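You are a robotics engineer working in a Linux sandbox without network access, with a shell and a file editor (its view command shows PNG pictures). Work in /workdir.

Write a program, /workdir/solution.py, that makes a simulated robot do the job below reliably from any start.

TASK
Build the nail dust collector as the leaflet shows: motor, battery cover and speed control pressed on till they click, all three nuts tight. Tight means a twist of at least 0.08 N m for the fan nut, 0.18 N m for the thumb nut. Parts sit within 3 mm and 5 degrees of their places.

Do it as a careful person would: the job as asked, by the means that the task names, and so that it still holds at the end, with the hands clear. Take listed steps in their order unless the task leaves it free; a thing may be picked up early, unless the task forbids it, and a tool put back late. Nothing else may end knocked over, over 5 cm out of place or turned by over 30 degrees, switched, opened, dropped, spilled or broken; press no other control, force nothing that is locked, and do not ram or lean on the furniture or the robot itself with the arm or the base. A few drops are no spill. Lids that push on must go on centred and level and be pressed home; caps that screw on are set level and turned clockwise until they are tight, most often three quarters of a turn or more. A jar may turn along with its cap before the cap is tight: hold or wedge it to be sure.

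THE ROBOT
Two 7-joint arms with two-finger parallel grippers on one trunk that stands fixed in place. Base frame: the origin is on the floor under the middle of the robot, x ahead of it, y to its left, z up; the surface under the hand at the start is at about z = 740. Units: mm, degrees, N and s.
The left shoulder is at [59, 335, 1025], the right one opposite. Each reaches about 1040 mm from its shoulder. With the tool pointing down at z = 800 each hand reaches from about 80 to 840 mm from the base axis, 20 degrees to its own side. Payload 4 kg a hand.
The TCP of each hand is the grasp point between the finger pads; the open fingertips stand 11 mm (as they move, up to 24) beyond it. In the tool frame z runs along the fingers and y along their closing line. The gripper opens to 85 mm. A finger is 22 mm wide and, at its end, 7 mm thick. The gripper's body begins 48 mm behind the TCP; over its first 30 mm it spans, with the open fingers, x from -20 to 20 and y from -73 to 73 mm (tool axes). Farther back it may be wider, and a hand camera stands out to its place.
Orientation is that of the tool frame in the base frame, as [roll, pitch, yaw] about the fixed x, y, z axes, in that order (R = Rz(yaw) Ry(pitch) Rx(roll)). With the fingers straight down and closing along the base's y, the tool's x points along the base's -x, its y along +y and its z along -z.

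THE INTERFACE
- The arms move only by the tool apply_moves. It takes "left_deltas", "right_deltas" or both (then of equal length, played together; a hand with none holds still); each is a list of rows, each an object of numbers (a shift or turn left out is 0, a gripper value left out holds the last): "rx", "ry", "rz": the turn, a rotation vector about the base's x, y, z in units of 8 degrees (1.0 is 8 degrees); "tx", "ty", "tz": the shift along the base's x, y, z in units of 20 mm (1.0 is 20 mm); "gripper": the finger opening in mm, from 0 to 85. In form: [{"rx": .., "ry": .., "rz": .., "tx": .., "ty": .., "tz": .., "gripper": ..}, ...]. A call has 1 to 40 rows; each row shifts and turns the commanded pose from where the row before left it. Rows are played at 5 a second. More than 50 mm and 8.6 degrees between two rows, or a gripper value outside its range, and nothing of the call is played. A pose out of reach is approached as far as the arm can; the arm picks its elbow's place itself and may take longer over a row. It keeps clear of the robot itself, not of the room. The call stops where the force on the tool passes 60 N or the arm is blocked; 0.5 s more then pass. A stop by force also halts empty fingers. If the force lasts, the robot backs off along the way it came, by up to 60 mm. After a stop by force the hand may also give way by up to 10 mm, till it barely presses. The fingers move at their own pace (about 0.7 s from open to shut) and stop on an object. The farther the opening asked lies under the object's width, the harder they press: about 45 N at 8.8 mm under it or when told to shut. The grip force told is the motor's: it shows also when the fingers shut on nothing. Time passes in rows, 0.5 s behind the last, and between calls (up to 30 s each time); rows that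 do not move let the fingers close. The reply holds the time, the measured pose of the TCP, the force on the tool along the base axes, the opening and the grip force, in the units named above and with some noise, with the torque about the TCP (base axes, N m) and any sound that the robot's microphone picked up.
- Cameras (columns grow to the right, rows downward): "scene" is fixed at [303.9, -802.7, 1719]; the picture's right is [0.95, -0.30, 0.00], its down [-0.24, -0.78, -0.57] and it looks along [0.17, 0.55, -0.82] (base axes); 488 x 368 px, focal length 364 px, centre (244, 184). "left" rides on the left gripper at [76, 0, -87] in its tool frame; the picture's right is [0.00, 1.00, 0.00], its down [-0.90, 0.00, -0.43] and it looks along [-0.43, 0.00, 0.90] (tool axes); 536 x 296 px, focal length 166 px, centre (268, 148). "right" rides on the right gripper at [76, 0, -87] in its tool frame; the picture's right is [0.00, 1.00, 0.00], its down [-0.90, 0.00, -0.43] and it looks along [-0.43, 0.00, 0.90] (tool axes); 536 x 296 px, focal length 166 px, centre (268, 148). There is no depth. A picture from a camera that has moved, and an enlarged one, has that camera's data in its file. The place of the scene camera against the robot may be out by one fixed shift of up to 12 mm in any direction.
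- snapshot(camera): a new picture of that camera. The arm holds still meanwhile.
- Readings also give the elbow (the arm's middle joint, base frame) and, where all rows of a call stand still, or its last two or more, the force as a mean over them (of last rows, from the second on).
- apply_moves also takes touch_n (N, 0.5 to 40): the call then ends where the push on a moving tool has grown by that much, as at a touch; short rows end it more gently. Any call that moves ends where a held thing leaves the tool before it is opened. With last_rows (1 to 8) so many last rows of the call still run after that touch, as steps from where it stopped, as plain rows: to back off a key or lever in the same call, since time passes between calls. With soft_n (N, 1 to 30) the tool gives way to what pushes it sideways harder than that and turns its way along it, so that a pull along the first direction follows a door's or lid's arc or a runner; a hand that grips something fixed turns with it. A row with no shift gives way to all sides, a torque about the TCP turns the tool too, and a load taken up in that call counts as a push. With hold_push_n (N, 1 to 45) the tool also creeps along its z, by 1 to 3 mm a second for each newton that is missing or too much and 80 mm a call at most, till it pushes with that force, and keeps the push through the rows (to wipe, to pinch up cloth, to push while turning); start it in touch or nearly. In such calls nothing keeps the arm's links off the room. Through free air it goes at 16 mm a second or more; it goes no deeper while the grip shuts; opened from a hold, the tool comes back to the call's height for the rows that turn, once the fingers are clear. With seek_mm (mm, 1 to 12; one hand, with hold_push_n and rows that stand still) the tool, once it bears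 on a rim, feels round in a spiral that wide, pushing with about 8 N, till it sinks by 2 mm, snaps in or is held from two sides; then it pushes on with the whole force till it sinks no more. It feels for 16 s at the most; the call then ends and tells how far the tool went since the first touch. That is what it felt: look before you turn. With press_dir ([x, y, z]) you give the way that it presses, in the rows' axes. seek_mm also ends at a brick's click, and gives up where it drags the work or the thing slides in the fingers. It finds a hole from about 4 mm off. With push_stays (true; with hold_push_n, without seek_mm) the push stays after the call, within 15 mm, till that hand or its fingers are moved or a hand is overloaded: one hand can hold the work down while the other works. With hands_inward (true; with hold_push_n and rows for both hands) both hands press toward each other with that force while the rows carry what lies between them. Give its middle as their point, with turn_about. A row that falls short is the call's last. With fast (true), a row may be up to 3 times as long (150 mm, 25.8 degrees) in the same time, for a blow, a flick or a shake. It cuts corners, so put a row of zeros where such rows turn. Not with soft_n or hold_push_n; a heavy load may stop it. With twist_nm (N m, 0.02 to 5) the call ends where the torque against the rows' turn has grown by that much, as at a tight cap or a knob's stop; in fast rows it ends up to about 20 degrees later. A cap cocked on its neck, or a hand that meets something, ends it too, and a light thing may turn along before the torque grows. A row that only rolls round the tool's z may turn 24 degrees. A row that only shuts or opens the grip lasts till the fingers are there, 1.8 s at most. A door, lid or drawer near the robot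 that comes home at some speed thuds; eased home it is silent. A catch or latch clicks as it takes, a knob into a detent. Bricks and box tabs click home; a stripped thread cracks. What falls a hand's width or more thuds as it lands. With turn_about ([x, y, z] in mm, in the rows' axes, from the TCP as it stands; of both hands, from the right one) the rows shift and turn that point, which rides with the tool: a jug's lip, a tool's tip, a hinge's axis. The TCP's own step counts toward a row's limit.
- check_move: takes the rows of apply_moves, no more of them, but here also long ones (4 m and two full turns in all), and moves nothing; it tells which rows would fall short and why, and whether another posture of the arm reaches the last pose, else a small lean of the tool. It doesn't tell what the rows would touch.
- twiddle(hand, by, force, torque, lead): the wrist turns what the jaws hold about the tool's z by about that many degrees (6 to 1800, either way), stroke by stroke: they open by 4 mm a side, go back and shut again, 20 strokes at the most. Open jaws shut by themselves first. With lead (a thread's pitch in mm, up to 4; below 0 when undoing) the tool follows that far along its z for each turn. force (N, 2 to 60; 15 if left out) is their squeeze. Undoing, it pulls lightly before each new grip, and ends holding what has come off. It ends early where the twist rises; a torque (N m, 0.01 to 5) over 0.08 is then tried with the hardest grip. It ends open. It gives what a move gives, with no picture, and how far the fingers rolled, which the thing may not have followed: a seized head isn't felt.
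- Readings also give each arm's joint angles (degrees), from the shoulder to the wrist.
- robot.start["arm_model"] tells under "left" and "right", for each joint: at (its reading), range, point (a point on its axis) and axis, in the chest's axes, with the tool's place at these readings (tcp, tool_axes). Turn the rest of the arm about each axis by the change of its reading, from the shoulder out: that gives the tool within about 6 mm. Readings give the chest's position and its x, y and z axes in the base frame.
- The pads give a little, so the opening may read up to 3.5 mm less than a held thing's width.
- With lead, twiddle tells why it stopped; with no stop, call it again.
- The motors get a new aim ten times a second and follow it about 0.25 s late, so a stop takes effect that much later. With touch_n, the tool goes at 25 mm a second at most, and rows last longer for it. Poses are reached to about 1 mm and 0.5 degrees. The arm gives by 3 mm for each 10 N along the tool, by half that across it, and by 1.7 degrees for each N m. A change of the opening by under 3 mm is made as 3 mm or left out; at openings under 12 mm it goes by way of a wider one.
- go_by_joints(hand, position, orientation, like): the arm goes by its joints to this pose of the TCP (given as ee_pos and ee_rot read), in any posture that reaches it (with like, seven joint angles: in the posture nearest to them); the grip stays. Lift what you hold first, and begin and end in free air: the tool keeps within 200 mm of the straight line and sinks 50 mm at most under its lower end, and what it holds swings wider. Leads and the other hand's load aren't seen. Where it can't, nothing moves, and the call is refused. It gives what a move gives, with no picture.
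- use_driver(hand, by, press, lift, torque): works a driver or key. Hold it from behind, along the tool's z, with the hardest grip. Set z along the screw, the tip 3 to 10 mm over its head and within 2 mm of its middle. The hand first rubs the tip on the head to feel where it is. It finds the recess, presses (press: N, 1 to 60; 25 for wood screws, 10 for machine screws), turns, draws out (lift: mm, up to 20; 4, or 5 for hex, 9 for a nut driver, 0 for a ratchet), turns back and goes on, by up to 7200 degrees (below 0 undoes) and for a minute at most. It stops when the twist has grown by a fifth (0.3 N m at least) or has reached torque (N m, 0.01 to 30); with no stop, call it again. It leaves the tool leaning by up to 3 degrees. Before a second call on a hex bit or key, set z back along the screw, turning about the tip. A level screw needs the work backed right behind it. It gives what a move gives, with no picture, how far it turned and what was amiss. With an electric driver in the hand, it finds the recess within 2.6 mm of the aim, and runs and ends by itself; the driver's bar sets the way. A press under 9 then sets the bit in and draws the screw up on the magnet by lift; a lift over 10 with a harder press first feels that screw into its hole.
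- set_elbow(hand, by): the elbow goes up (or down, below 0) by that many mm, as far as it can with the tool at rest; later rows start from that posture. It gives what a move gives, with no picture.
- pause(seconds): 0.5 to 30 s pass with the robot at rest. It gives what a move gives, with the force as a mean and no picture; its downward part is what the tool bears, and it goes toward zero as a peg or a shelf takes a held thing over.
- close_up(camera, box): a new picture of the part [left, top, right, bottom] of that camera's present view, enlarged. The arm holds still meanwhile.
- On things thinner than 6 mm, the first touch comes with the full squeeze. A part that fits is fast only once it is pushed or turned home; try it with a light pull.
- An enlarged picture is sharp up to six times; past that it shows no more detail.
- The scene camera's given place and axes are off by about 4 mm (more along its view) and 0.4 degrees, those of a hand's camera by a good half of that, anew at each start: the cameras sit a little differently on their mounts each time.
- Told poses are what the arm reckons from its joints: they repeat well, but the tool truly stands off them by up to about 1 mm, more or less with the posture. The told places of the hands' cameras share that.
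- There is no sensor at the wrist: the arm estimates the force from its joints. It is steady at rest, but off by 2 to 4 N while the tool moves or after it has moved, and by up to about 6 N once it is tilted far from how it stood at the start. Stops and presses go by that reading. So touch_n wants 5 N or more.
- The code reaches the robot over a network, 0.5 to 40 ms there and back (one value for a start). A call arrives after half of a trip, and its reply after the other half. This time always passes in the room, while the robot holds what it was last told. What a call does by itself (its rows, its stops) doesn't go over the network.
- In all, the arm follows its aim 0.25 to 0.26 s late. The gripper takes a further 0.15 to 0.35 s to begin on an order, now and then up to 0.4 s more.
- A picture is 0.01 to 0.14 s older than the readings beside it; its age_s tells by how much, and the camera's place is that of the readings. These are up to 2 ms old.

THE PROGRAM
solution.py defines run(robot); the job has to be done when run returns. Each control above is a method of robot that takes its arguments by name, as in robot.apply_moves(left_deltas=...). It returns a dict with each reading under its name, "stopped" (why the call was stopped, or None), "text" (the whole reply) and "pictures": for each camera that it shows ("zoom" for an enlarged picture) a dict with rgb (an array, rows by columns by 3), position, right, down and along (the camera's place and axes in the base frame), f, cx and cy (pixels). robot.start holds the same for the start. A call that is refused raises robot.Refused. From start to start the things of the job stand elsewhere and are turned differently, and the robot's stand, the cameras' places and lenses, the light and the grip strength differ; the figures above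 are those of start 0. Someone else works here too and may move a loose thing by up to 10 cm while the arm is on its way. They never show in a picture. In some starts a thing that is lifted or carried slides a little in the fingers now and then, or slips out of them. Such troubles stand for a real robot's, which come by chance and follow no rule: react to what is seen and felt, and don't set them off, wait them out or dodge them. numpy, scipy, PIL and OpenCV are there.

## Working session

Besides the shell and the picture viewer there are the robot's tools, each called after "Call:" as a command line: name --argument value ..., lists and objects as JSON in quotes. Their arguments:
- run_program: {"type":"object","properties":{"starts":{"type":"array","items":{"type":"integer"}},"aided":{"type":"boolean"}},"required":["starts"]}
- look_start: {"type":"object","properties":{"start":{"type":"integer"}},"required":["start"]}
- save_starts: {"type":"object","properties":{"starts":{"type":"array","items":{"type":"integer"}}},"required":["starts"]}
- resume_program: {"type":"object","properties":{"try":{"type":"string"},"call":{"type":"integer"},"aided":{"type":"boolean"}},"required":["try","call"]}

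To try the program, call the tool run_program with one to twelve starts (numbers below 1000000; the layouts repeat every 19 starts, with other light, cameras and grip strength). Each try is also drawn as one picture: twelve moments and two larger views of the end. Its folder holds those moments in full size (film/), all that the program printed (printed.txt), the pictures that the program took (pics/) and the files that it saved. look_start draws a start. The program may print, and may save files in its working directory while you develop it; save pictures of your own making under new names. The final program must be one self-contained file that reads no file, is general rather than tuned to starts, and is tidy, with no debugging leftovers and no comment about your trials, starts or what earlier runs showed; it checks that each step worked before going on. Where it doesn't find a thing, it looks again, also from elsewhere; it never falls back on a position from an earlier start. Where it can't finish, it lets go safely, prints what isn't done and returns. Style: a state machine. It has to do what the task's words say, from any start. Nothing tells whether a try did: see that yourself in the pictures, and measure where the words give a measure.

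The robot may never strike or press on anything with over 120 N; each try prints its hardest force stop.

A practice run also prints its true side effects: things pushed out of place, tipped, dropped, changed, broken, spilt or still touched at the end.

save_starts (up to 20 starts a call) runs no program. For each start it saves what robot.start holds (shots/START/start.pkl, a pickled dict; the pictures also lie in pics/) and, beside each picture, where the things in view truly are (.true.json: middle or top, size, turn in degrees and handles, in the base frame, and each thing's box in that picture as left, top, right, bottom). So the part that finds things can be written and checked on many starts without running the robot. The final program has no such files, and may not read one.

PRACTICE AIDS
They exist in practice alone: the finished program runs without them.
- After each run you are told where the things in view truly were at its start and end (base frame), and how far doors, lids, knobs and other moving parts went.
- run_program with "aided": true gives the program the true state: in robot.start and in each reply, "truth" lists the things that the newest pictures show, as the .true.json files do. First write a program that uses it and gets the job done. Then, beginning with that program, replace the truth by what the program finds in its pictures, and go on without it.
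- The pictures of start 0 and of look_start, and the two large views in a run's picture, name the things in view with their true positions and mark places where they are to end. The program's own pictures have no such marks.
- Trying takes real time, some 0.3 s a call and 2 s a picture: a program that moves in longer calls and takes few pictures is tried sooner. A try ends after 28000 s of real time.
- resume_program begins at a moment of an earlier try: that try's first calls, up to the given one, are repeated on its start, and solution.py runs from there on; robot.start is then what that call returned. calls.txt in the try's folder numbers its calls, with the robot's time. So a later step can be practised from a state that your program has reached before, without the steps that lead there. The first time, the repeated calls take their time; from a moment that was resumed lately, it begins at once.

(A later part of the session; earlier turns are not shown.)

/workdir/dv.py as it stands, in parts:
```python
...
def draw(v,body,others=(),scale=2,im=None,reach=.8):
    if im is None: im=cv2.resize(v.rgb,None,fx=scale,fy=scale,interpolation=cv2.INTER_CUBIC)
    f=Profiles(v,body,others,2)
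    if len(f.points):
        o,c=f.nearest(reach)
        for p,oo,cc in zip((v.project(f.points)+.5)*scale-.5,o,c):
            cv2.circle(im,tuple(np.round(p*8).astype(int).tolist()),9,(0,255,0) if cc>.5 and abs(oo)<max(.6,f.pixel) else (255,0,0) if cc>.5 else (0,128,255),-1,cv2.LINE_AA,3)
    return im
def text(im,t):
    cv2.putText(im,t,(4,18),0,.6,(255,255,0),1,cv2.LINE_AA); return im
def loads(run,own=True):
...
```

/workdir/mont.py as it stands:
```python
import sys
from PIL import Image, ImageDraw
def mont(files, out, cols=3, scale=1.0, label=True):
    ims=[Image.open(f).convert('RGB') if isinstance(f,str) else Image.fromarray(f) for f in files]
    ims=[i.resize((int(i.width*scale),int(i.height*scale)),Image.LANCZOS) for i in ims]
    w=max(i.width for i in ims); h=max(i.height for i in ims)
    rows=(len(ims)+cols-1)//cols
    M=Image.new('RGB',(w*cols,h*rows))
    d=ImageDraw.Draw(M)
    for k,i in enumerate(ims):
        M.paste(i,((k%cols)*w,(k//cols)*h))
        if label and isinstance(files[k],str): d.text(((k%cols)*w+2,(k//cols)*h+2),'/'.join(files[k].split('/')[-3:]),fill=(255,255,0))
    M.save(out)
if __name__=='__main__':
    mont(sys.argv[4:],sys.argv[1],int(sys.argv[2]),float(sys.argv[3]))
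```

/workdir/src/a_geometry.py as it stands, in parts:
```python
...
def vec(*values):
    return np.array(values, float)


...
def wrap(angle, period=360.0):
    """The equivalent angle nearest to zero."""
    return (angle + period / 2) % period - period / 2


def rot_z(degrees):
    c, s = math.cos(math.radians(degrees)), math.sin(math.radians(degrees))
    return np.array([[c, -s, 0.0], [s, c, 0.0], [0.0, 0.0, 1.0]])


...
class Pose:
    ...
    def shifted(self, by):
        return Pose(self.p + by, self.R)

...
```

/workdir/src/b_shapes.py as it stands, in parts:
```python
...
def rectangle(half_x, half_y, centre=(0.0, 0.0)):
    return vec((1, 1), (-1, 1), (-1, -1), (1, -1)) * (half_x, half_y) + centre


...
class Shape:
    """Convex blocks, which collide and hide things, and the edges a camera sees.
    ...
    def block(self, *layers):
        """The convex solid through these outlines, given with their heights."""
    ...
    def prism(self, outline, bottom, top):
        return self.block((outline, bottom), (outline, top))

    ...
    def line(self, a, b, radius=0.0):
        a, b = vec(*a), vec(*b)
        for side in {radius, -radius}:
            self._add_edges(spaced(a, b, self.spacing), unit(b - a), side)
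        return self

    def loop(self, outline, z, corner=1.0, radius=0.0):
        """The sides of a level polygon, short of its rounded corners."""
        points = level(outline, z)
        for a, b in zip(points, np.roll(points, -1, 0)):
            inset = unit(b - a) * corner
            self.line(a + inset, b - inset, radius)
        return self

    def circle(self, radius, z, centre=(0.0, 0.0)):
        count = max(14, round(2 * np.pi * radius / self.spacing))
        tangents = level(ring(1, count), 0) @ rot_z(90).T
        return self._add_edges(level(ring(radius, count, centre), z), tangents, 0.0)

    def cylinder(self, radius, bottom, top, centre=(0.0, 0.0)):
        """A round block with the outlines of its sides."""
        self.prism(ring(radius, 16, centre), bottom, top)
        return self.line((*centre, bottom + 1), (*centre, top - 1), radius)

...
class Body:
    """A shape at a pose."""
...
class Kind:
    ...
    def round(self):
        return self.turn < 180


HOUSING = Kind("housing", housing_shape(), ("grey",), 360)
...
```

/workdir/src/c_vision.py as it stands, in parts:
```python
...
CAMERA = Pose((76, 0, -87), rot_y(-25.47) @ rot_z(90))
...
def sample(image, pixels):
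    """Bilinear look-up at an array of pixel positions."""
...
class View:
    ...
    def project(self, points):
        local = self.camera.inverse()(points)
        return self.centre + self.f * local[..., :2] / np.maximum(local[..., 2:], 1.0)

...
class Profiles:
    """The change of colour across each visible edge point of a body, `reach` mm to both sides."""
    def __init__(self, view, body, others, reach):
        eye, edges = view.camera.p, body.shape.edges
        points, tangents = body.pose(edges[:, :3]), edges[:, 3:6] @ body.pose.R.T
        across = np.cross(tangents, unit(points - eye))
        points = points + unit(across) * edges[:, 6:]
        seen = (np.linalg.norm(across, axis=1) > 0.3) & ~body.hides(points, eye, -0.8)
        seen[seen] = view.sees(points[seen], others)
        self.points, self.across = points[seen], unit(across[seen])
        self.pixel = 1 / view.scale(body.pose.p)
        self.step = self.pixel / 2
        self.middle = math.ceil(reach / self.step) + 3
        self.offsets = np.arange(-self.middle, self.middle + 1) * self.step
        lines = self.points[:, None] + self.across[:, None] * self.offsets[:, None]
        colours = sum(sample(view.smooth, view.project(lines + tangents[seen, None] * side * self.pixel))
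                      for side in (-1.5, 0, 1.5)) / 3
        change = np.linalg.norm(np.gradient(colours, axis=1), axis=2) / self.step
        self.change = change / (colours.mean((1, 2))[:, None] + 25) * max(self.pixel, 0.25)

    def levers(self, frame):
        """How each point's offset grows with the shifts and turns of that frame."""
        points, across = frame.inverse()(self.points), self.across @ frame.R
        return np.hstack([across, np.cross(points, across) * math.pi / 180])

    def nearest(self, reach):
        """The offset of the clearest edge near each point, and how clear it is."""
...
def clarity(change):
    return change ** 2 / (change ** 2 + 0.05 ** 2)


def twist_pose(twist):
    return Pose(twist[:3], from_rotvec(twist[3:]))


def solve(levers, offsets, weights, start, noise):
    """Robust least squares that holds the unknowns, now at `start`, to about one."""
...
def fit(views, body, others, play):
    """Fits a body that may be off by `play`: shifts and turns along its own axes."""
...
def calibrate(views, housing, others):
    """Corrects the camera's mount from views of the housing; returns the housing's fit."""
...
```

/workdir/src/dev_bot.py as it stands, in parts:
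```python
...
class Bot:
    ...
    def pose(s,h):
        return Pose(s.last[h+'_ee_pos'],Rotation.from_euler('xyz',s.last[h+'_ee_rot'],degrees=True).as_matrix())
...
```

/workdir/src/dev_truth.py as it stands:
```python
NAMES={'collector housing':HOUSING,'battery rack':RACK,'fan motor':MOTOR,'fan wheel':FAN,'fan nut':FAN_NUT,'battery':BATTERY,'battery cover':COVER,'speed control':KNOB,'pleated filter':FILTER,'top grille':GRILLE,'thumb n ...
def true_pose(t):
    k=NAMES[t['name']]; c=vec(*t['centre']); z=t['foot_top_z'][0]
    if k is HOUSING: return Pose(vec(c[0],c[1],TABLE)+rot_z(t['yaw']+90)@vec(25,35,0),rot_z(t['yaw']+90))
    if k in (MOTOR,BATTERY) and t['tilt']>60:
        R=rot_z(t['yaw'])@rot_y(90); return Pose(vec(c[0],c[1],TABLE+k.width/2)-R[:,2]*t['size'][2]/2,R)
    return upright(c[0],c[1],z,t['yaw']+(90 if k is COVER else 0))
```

View /workdir/v/a.png

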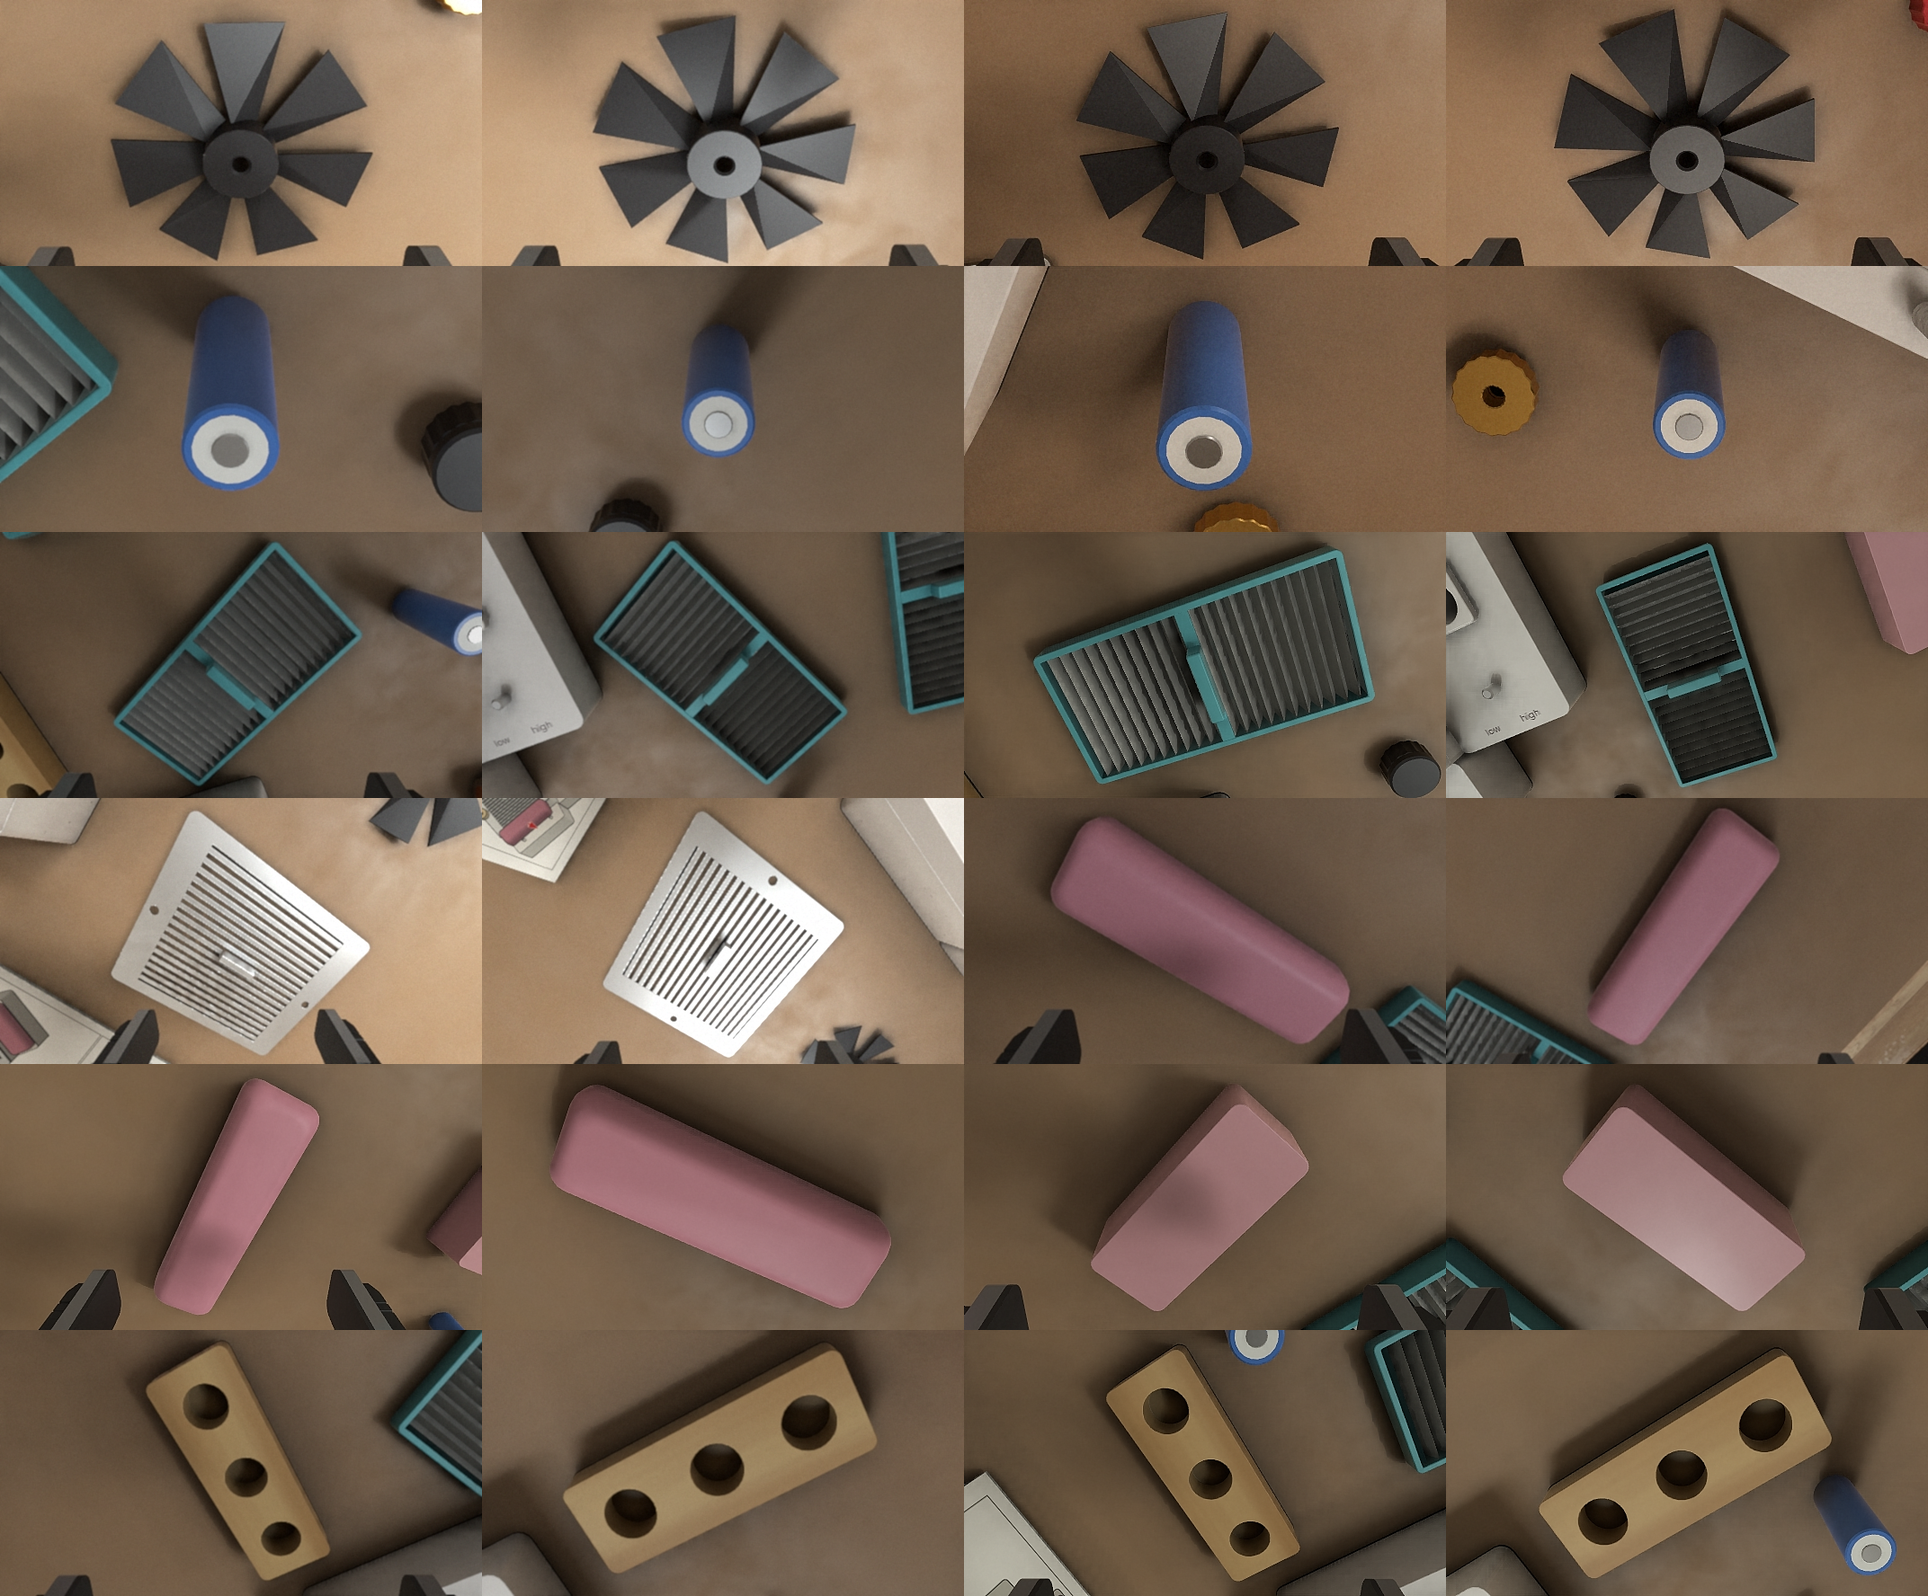

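```bash
cd /workdir; cat > t_tune.py <<'E'
from dv import *
import collections
DATA=collections.defaultdict(list)
for k in (3,8,9,15,16):
    S,L=loads(f'021_start{k}',False)
    for h in L:
        V=[s for s in S if s['tag']=='calib' and s['hand']==h]
        if len(V)<3: continue
        H=Body(HOUSING.shape,true_pose([t for t in V[0]['truth'] if t['name']=='collector housing'][0]))
        f=calibrate([s['v'] for s in V],H,[])
        DATA['collector housing'].append((f.pose,[s['v'] for s in V],[],H.pose))
        for tag in {s['tag'] for s in S if s['hand']==h and s['tag']!='calib'}:
            V=[s for s in S if s['tag']==tag and s['hand']==h]
            DATA[tag[5:]].append((true_pose(V[0]['extra']),[s['v'] for s in V],[Body(H.shape,f.pose)],true_pose(V[0]['extra'])))
def tune(name,make,p0,fixed=(),yawplay=None,show=True,reaches=(1.5,1.2,1,.8,.6,.6,.5,.5)):
    k=NAMES[name]; names=list(p0); p=vec(*p0.values()); inst=DATA[name]
    lying=inst[0][0].tilt>45
    free=[1,2,3] if lying else [0,1] if k.round and not yawplay else [0,1,5]
    play=np.zeros(6); play[free]=4
    if yawplay: play[5]=yawplay
    poses=[fit(v,Body(make(**dict(zip(names,p))),P),o,play).pose for P,v,o,_ in inst]
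    nf=len(free)
    for reach in reaches:
        sh=make(**dict(zip(names,p)))
        D=[]
        for i in range(len(p)):
            q=p.copy(); q[i]+=1e-3; e=make(**dict(zip(names,q))).edges
            if len(e)!=len(sh.edges): q[i]-=2e-3; e=make(**dict(zip(names,q))).edges; D.append(-(e-sh.edges)/1e-3)
            else: D.append((e-sh.edges)/1e-3)
        rows=[];offs=[];ws=[]
        for j,((_,V,o,_),P) in enumerate(zip(inst,poses)):
            for v in V:
                f=Profiles(v,Body(sh,P),o,2*reach)
                if not len(f.points): continue
                off,c=f.nearest(reach); J=np.zeros((len(off),len(p)+nf*len(inst)))
                for i,d in enumerate(D): J[:,i]=np.sum((d[f.seen,:3]@P.R.T)*f.across,1)+d[f.seen,6]
                J[:,len(p)+j*nf:len(p)+(j+1)*nf]=f.levers(P)[:,free]
                rows.append(J);offs.append(off);ws.append(c)
        J=np.vstack(rows);r=np.concatenate(offs);w0=np.concatenate(ws);x=np.zeros(J.shape[1])
        for i,n in enumerate(names):
            if n in fixed: J[:,i]=0
        for _ in range(5):
            w=w0/(1+((r-J@x)/(reach/2))**2); x=np.linalg.solve(J.T@(J*w[:,None])+.3*np.eye(len(x)),J.T@(w*r))
        p+=x[:len(p)]
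        for j in range(len(inst)):
            t=np.zeros(6); t[free]=x[len(p)+j*nf:len(p)+(j+1)*nf]; poses[j]=poses[j]@twist_pose(t)
    sh=make(**dict(zip(names,p)))
    print(name,{n:round(float(v),2) for n,v in zip(names,p)},'mad %.2f'%np.median(abs(r)))
    E=[];sup=[];ims=[]
    for (_,V,o,T),P in zip(inst,poses):
        for v in V:
            pl=np.zeros(6); pl[free]=3
            f=fit([v],Body(sh,P.shifted(vec(1,-1,0))),o,pl); E.append((f.pose.p-P.p)@v.tool.R); sup.append(f.support)
        ims.append(draw(V[1%len(V)],Body(sh,P),o))
    E=np.array(E); print('   single view err (tool) mean',E.mean(0)[:2],'sd',E.std(0)[:2],'max',abs(E).max(0)[:2],'support %.2f min %.2f'%(np.mean(sup),min(sup)),'n',len(E),' yaw-truth',np.array([wrap(P.yaw-i[3].yaw) for P,i in zip(poses,inst)]))
    return ims
def motor(r,h,rt,ro,ri,rs,hs):
    return Shape().cylinder(r,0,h).cylinder(rs,h,hs).circle(r,.3).circle(rt,h).circle(ro,h).circle(rs,hs)
def nut(r,h,rt,hole,rb):
    return Shape(2.0).cylinder(r,0,h).circle(rt,h).circle(hole,h).circle(rb,.2)
def battery(r,h,rt,rw,hw):
    return Shape().cylinder(r,0,h).circle(rt,h).circle(rw,hw).circle(r,.3)
def knob(r,h,rt,rb): return Shape(2.0).cylinder(r,0,h).circle(rt,h).circle(rb,.2)
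def box(x,y,h,c):
    s=Shape(3.0).prism(rectangle(x,y),0,h).loop(rectangle(x,y),h,4).loop(rectangle(x,y),0,4)
    for a,b in rectangle(x-c,y-c): s.line((a,b,2),(a,b,h-2),c)
    return s
def rack(x,y,h,c,d,r):
    s=box(x,y,h,c)
    for a in (-d,0,d): s.circle(r,h,(a,0))
    return s
def filt(x,y,h,xi,yi,tx,ty,th):
    s=Shape(4.0).prism(rectangle(x,y),0,h).prism(rectangle(tx,ty),h,th)
    s.loop(rectangle(x,y),h,3).loop(rectangle(x,y),.2,3).loop(rectangle(tx,ty),th)
    for side in (1,-1): s.loop(rectangle(xi,(yi-ty)/2,(0,side*(yi+ty)/2)),h,2)
    return s
def grille(x,y,h,d,r,tx,ty,th):
    s=Shape(4.0).prism(rectangle(x,y),0,h).prism(rectangle(tx,ty),h,th)
    return s.loop(rectangle(x,y),h,8).loop(rectangle(tx,ty),th).circle(r,h,(d,0)).circle(r,h,(-d,0))
def pad(x,y,h,c,xb,yb,zb):
    s=Shape(4.0).block((rectangle(x,y),0),(rectangle(x,y),h-c*.6),(rectangle(x-c*.6,y-c*.6),h))
    return s.loop(rectangle(x-c,y-c),h-c,1,c).loop(rectangle(xb,yb),zb,8)
def fan(r,h,hole,ax,ay,az,bx,by,bz,cy,cz,dy,dz):
    s=Shape().cylinder(r,0,h).circle(r,h).circle(hole,h)
    for i in range(7):
        R=rot_z(i*360/7); A,B,C,D=R@vec(ax,ay,az),R@vec(bx,by,bz),R@vec(22,cy,cz),R@vec(22,dy,dz)
        s.line(A,B).line(A,C).line(B,D)
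    return s
if __name__=='__main__':
    ims=[]
    ims+=tune('fan motor',motor,dict(r=18,h=18,rt=17.7,ro=13.7,ri=6,rs=2.7,hs=44))[:2]
    ims+=tune('fan nut',nut,dict(r=12.7,h=11.2,rt=12.6,hole=3.6,rb=12.6))[:1]
    ims+=tune('thumb nut',nut,dict(r=12.7,h=11.5,rt=12.6,hole=3.6,rb=12.6))[:1]
    ims+=tune('battery',battery,dict(r=9,h=64,rt=8.8,rw=7,hw=64))[:1]
    ims+=tune('speed control',knob,dict(r=12.3,h=15.8,rt=11.5,rb=12.3))[:1]
    ims+=tune('battery cover',box,dict(x=41,y=17,h=33,c=4))[:1]
    ims+=tune('battery rack',rack,dict(x=58,y=20,h=22,c=4,d=36,r=10))[:1]
    ims+=tune('pleated filter',filt,dict(x=34,y=67.5,h=12.8,xi=31,yi=64.5,tx=15,ty=3,th=24.8))[:1]
    ims+=tune('top grille',grille,dict(x=86,y=75,h=2.8,d=78,r=3.6,tx=17,ty=3,th=15.8))[:1]
    ims+=tune('wrist pad',pad,dict(x=75,y=22,h=31,c=9,xb=74,yb=21,zb=2))[:2]
    mont(ims,'v/a.png',3,.6)
E
sed -i 's/        self.points, self.across = points\[seen\], unit(across\[seen\])/        self.seen, self.points, self.across = seen, points[seen], unit(across[seen])/' src/c_vision.py
sed -i 's/change \*\* 2 + 0.05 \*\* 2/change ** 2 + 0.08 ** 2/' src/c_vision.py
time python3 t_tune.py
```

```text
fan motor {'r': 17.99, 'h': 17.22, 'rt': 17.42, 'ro': 13.91, 'ri': 6.0, 'rs': 2.79, 'hs': 41.7} mad 0.13
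   single view err (tool) mean [0.1 0. ] sd [0.24 0.1 ] max [0.72 0.18] support 0.68 min 0.52 n 20  yaw-truth [0. 0. 0. 0. 0.]
fan nut {'r': 12.55, 'h': 11.03, 'rt': 12.38, 'hole': 3.43, 'rb': 12.57} mad 0.17
   single view err (tool) mean [-0.03 -0.08] sd [0.23 0.08] max [0.44 0.22] support 0.84 min 0.77 n 16  yaw-truth [0. 0. 0. 0.]
thumb nut {'r': 12.41, 'h': 11.57, 'rt': 12.3, 'hole': 3.53, 'rb': 11.7} mad 0.19
   single view err (tool) mean [-0.    0.04] sd [0.21 0.22] max [0.49 0.72] support 0.83 min 0.70 n 28  yaw-truth [0. 0. 0. 0. 0. 0. 0.]
battery {'r': 9.03, 'h': 63.87, 'rt': 7.02, 'rw': 7.02, 'hw': 63.88} mad 0.14
   single view err (tool) mean [-0.02  0.02] sd [0.45 0.17] max [1.57 0.51] support 0.86 min 0.78 n 48  yaw-truth [0. 0. 0. 0. 0. 0.]
speed control {'r': 12.02, 'h': 16.52, 'rt': 11.27, 'rb': 11.99} mad 0.19
   single view err (tool) mean [-0.01  0.21] sd [0.31 0.22] max [0.73 0.74] support 0.82 min 0.72 n 20  yaw-truth [0. 0. 0. 0. 0.]
battery cover {'x': 41.07, 'y': 17.05, 'h': 32.97, 'c': 2.85} mad 0.16
   single view err (tool) mean [-0.05  0.34] sd [0.12 0.23] max [0.29 0.75] support 0.84 min 0.78 n 8  yaw-truth [ 0.12 -0.3 ]
battery rack {'x': 57.89, 'y': 19.93, 'h': 21.61, 'c': 4.32, 'd': 37.94, 'r': 10.08} mad 0.19
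   single view err (tool) mean [-0.03  0.09] sd [0.23 0.26] max [0.59 0.64] support 0.88 min 0.63 n 40  yaw-truth [-0.32  0.07  0.26  0.17  0.03]
pleated filter {'x': 33.97, 'y': 67.47, 'h': 13.52, 'xi': 30.99, 'yi': 64.36, 'tx': 15.81, 'ty': 2.96, 'th': 24.48} mad 0.23
   single view err (tool) mean [-0.03  0.11] sd [0.27 0.28] max [0.9  0.83] support 0.79 min 0.51 n 40  yaw-truth [ 0.08 -0.15  0.54  0.53 -0.27]
top grille {'x': 85.98, 'y': 75.1, 'h': 2.81, 'd': 77.95, 'r': 3.32, 'tx': 15.77, 'ty': 3.06, 'th': 15.18} mad 0.14
   single view err (tool) mean [-0.01  0.04] sd [0.14 0.18] max [0.3  0.32] support 0.90 min 0.85 n 16  yaw-truth [ 0.1 -0.1]
wrist pad {'x': 75.38, 'y': 22.34, 'h': 35.94, 'c': 22.05, 'xb': 74.0, 'yb': 21.0, 'zb': 2.0} mad 0.21
   single view err (tool) mean [ 0.04 -0.08] sd [0.77 0.85] max [1.36 1.77] support 0.48 min 0.00 n 40  yaw-truth [-0.34  0.21 -0.29 -0.13 -0.31]
real	0m54.789s
user	0m57.813s
sys	0m2.296s
```

View /workdir/v/a.png

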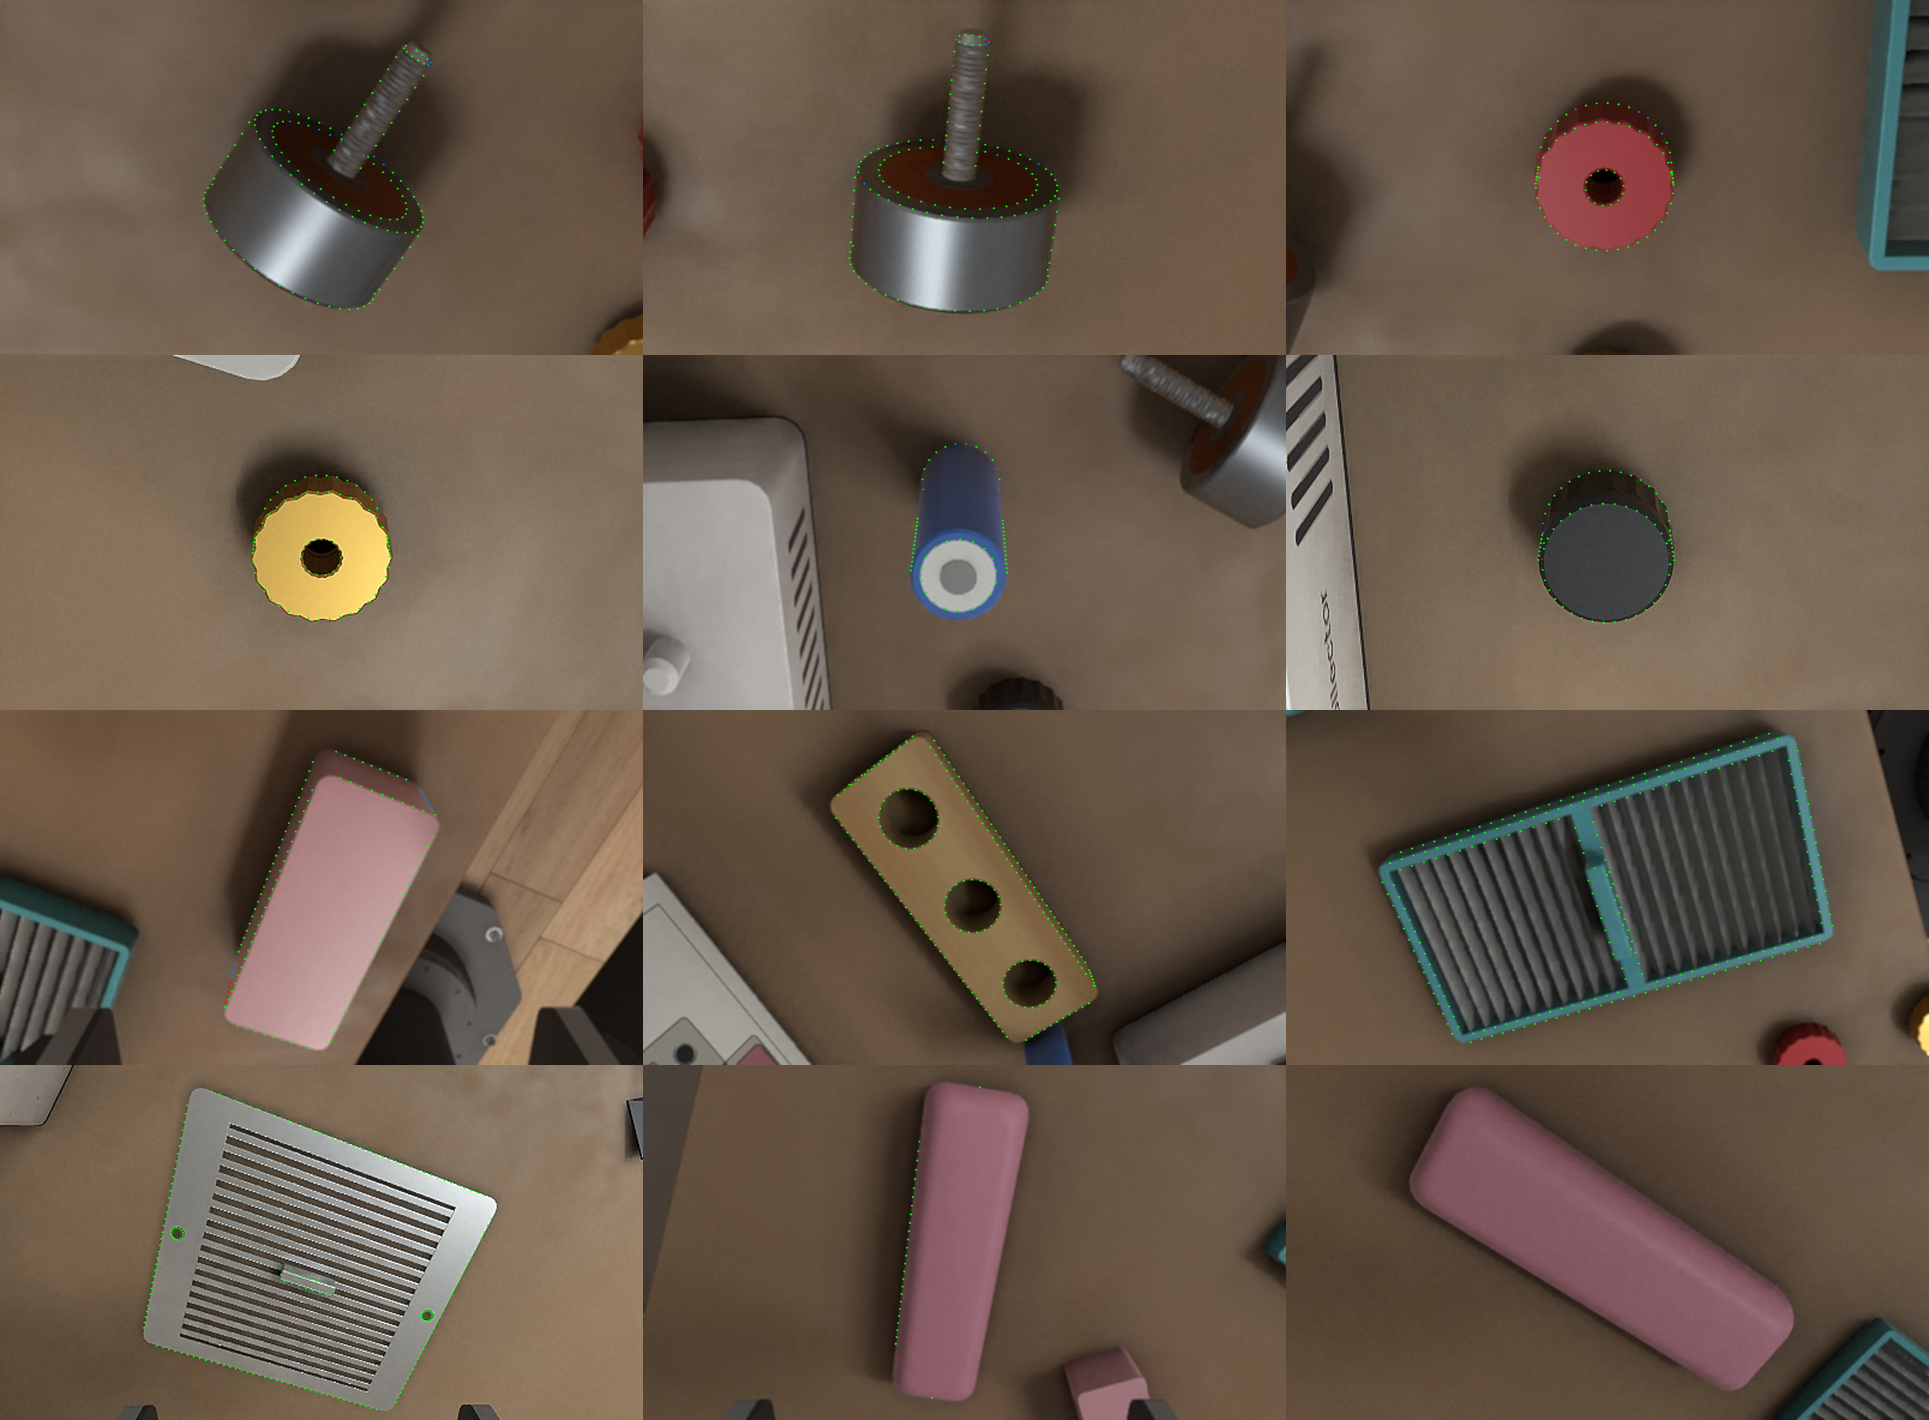

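```bash
cd /workdir; sed -i 's/np.linalg.norm(across, axis=1) > 0.3/np.linalg.norm(across, axis=1) > 0.15/' src/c_vision.py
cat > t_t2.py <<'E'
from t_tune import *
def motor(r,zf,rt,ro,rs,hs):
    h=18; return Shape().cylinder(r,0,h).cylinder(rs,h,hs).circle(r,zf).circle(rt,h).circle(ro,h).circle(rs,hs)
def pad(x,y,h,c,cb):
    lay=[(rectangle(x-cb*(1-math.cos(a)),y-cb*(1-math.cos(a))),cb*(1-math.sin(a))) for a in np.radians([90,45,0])]+[(rectangle(x-c*(1-math.cos(a)),y-c*(1-math.cos(a))),h-c*(1-math.sin(a))) for a in np.radians([0,45,90])]
    s=Shape(4.0).block(*lay)
    return s.loop(rectangle(x-c,y-c),h-c,1,c).loop(rectangle(x-cb,y-cb),cb,4,cb)
def battery(r,h,rw,hw,zf):
    return Shape().cylinder(r,0,h).circle(r,h).circle(rw,hw).circle(r,zf)
ims=[]
ims+=tune('fan motor',motor,dict(r=18,zf=1,rt=17.4,ro=13.9,rs=2.8,hs=43))[:1]
ims+=tune('battery',battery,dict(r=9,h=63.3,rw=7,hw=63.9,zf=.5),reaches=(.8,.7,.6,.6,.5))[:2]
ims+=tune('wrist pad',pad,dict(x=75,y=22,h=31,c=9,cb=4))[:3]
P,V,o,_=DATA['fan wheel'][1]
P=fit(V,Body(Shape().cylinder(14.5,0,17).circle(14.5,17).circle(4,17),P),o,(3,3,0,0,0,0)).pose
X,Y=np.meshgrid(np.arange(-60,60,.2),-np.arange(-60,60,.2))
for z in (0,4,8,12):
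    im=np.mean([sample(v.rgb,v.project(P(np.stack([X,Y,0*X+z],-1)))) for v in V],0).astype(np.uint8); ims.append(text(im,'z%d'%z))
mont(ims[:6],'v/a.png',3,.6); mont(ims[6:],'v/b.png',2,1.3)
E
python3 t_t2.py
```

```text
fan motor {'r': 17.99, 'zf': 1.08, 'rt': 17.43, 'ro': 13.91, 'rs': 2.79, 'hs': 42.48} mad 0.13
   single view err (tool) mean [0.09 0.  ] sd [0.21 0.09] max [0.7  0.17] support 0.69 min 0.57 n 20  yaw-truth [0. 0. 0. 0. 0.]
battery {'r': 9.03, 'h': 62.97, 'rw': 7.02, 'hw': 63.86, 'zf': 0.89} mad 0.15
   single view err (tool) mean [-0.    0.01] sd [0.44 0.18] max [1.58 0.5 ] support 0.83 min 0.66 n 48  yaw-truth [0. 0. 0. 0. 0. 0.]Traceback (most recent call last):
  File "/workdir/t_t2.py", line 13, in <module>
    ims+=tune('wrist pad',pad,dict(x=75,y=22,h=31,c=9,cb=4))[:3]
         ~~~~^^^^^^^^^^^^^^^^^^^^^^^^^^^^^^^^^^^^^^^^^^^^^^^
  File "/workdir/t_tune.py", line 28, in tune
    if len(e)!=len(sh.edges): q[i]-=2e-3; e=make(**dict(zip(names,q))).edges; D.append(-(e-sh.edges)/1e-3)
                                                                                         ~^~~~~~~~~
ValueError: operands could not be broadcast together with shapes (312,7) (316,7) 
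```

View /workdir/v/a.png

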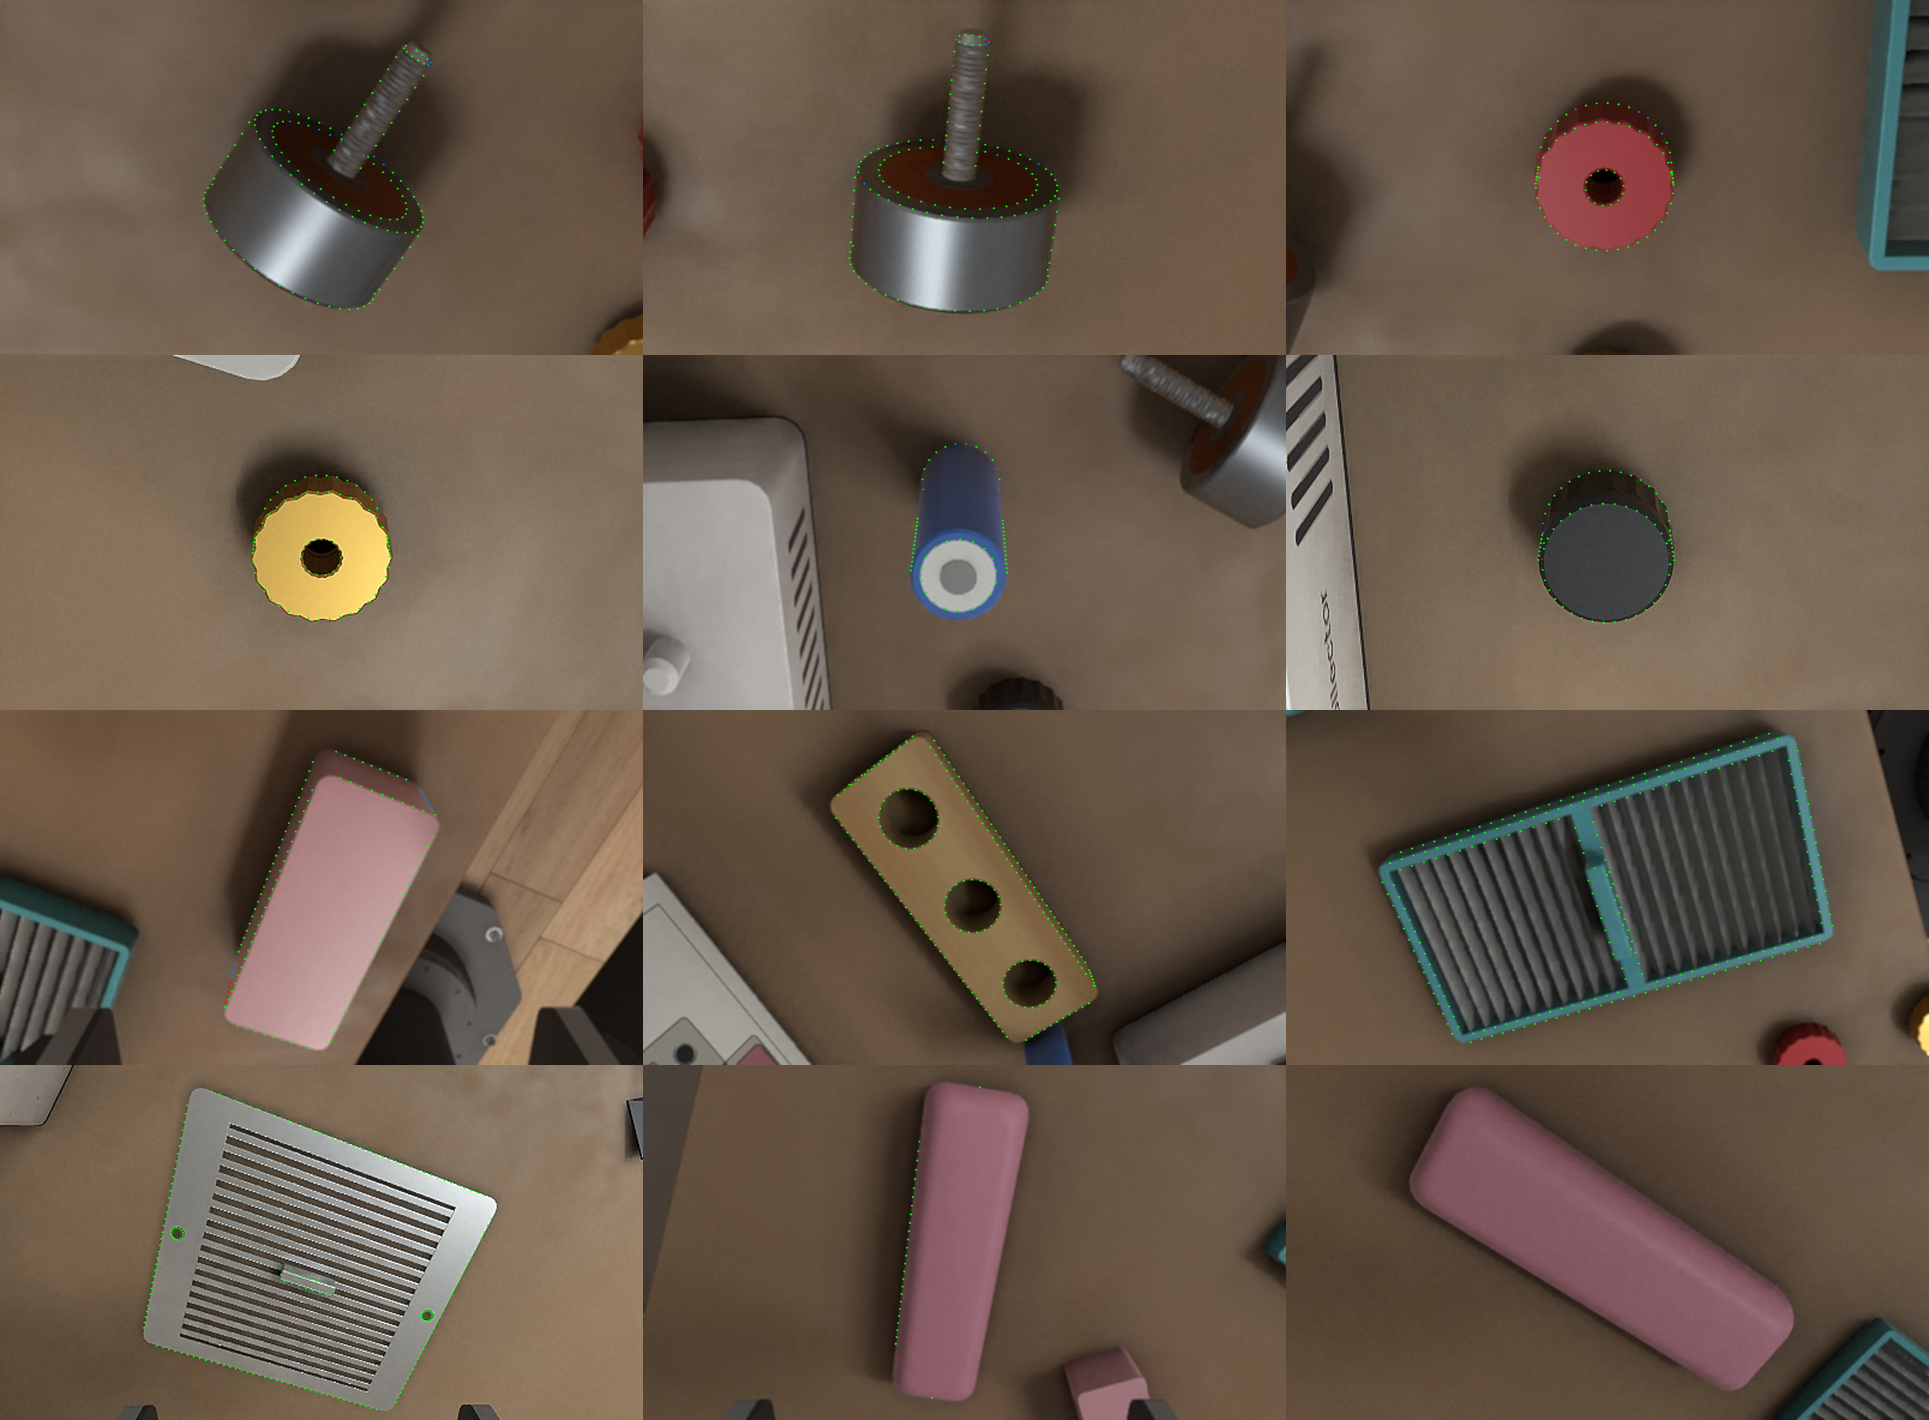

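View /workdir/v/b.png

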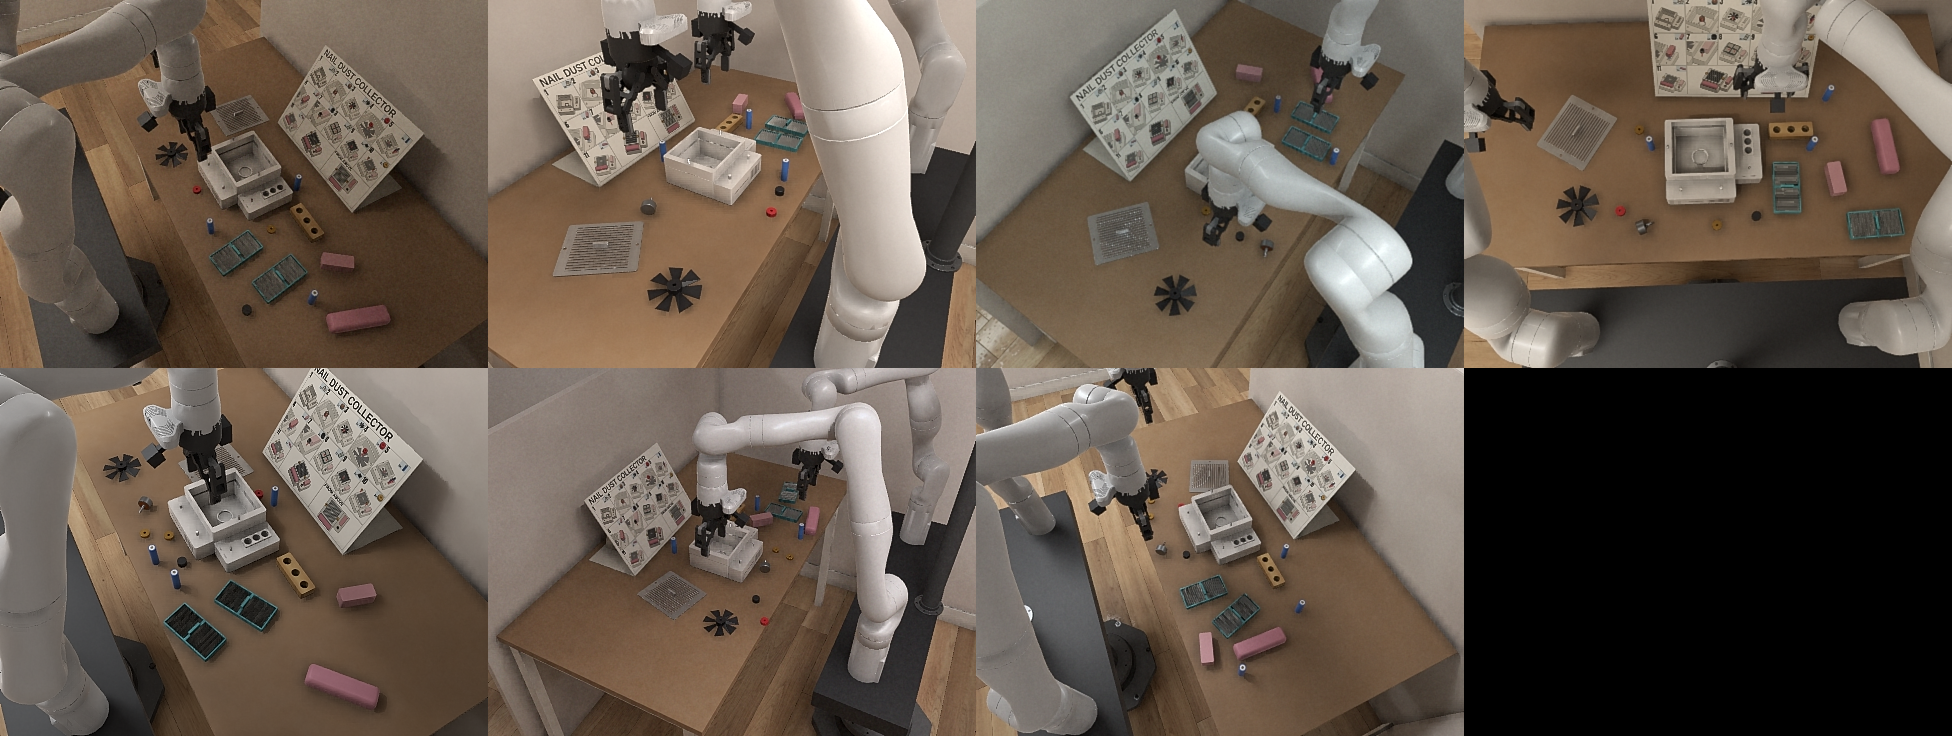

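```bash
cd /workdir; sed -i "s/dict(x=75,y=22,h=31,c=9,cb=4)/dict(x=75.03,y=22.07,h=31.01,c=9.13,cb=4.21)/; /^ims+=tune('fan motor'/d" t_t2.py
cat >> t_t2.py <<'E'
sh=battery(9,63,7,63.9,.9)
for P,V,o,T in DATA['battery']:
    P=fit(V,Body(sh,P),o,(3,3,0,0,0,0)).pose
    print(np.array([((fit([v],Body(sh,P),o,(3,3,0,0,0,0)).pose.p-P.p)@v.tool.R)[0] for v in V]),np.array([v.tool.p[2] for v in V]),V[0].lens.mount.p-CAMERA.p)
E
python3 t_t2.py && python3 -c "
from mont import mont
mont(['v/a.png','v/b.png'],'v/c.png',2,.6,False)"
```

```text
battery {'r': 9.03, 'h': 62.97, 'rw': 7.02, 'hw': 63.86, 'zf': 0.89} mad 0.15
   single view err (tool) mean [-0.    0.01] sd [0.44 0.18] max [1.58 0.5 ] support 0.83 min 0.66 n 48  yaw-truth [0. 0. 0. 0. 0. 0.]
wrist pad {'x': 75.07, 'y': 22.25, 'h': 38.53, 'c': 23.48, 'cb': 2.96} mad 0.31
   single view err (tool) mean [0.11 0.07] sd [0.51 0.57] max [1.77 1.81] support 0.59 min 0.29 n 40  yaw-truth [-0.31  0.26 -0.27 -0.15 -0.38]
[-0.04 -0.18  0.15 -0.09 -0.01  0.17  0.07  0.11] [865.3 925.7 864.6 925.5 865.2 925.2 865.1 925.1] [ 0.85  0.74 -1.69]
[-0.15 -0.08 -0.05 -0.25 -0.26 -0.09 -0.07  0.15] [865.  925.7 864.5 925.4 865.3 925.8 865.3 925.2] [-1.02  1.52  2.38]
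[-0.14  1.59  0.15 -0.99  0.04  0.19 -0.02  0.54] [864.6 925.6 864.8 925.9 865.2 925.2 865.1 925.3] [ 1.96 -0.12 -2.6 ]
[-0.8  -1.32  0.27 -0.07  0.06  0.04  0.22  0.29] [865.1 925.7 865.3 925.2 864.8 925.6 865.  925.4] [-0.74  0.09 -0.59]
[ 0.07  0.04 -0.18 -0.29 -0.35 -0.1  -0.55 -0.47] [865.6 925.4 865.3 925.3 865.1 925.5 864.9 925.7] [0.73 1.91 0.67]
[0.87 0.39 0.33 0.45 0.19 0.28 0.46 0.32] [864.8 924.8 864.9 925.1 865.4 925.5 864.9 925.1] [-1.05  1.53 -1.83]
```

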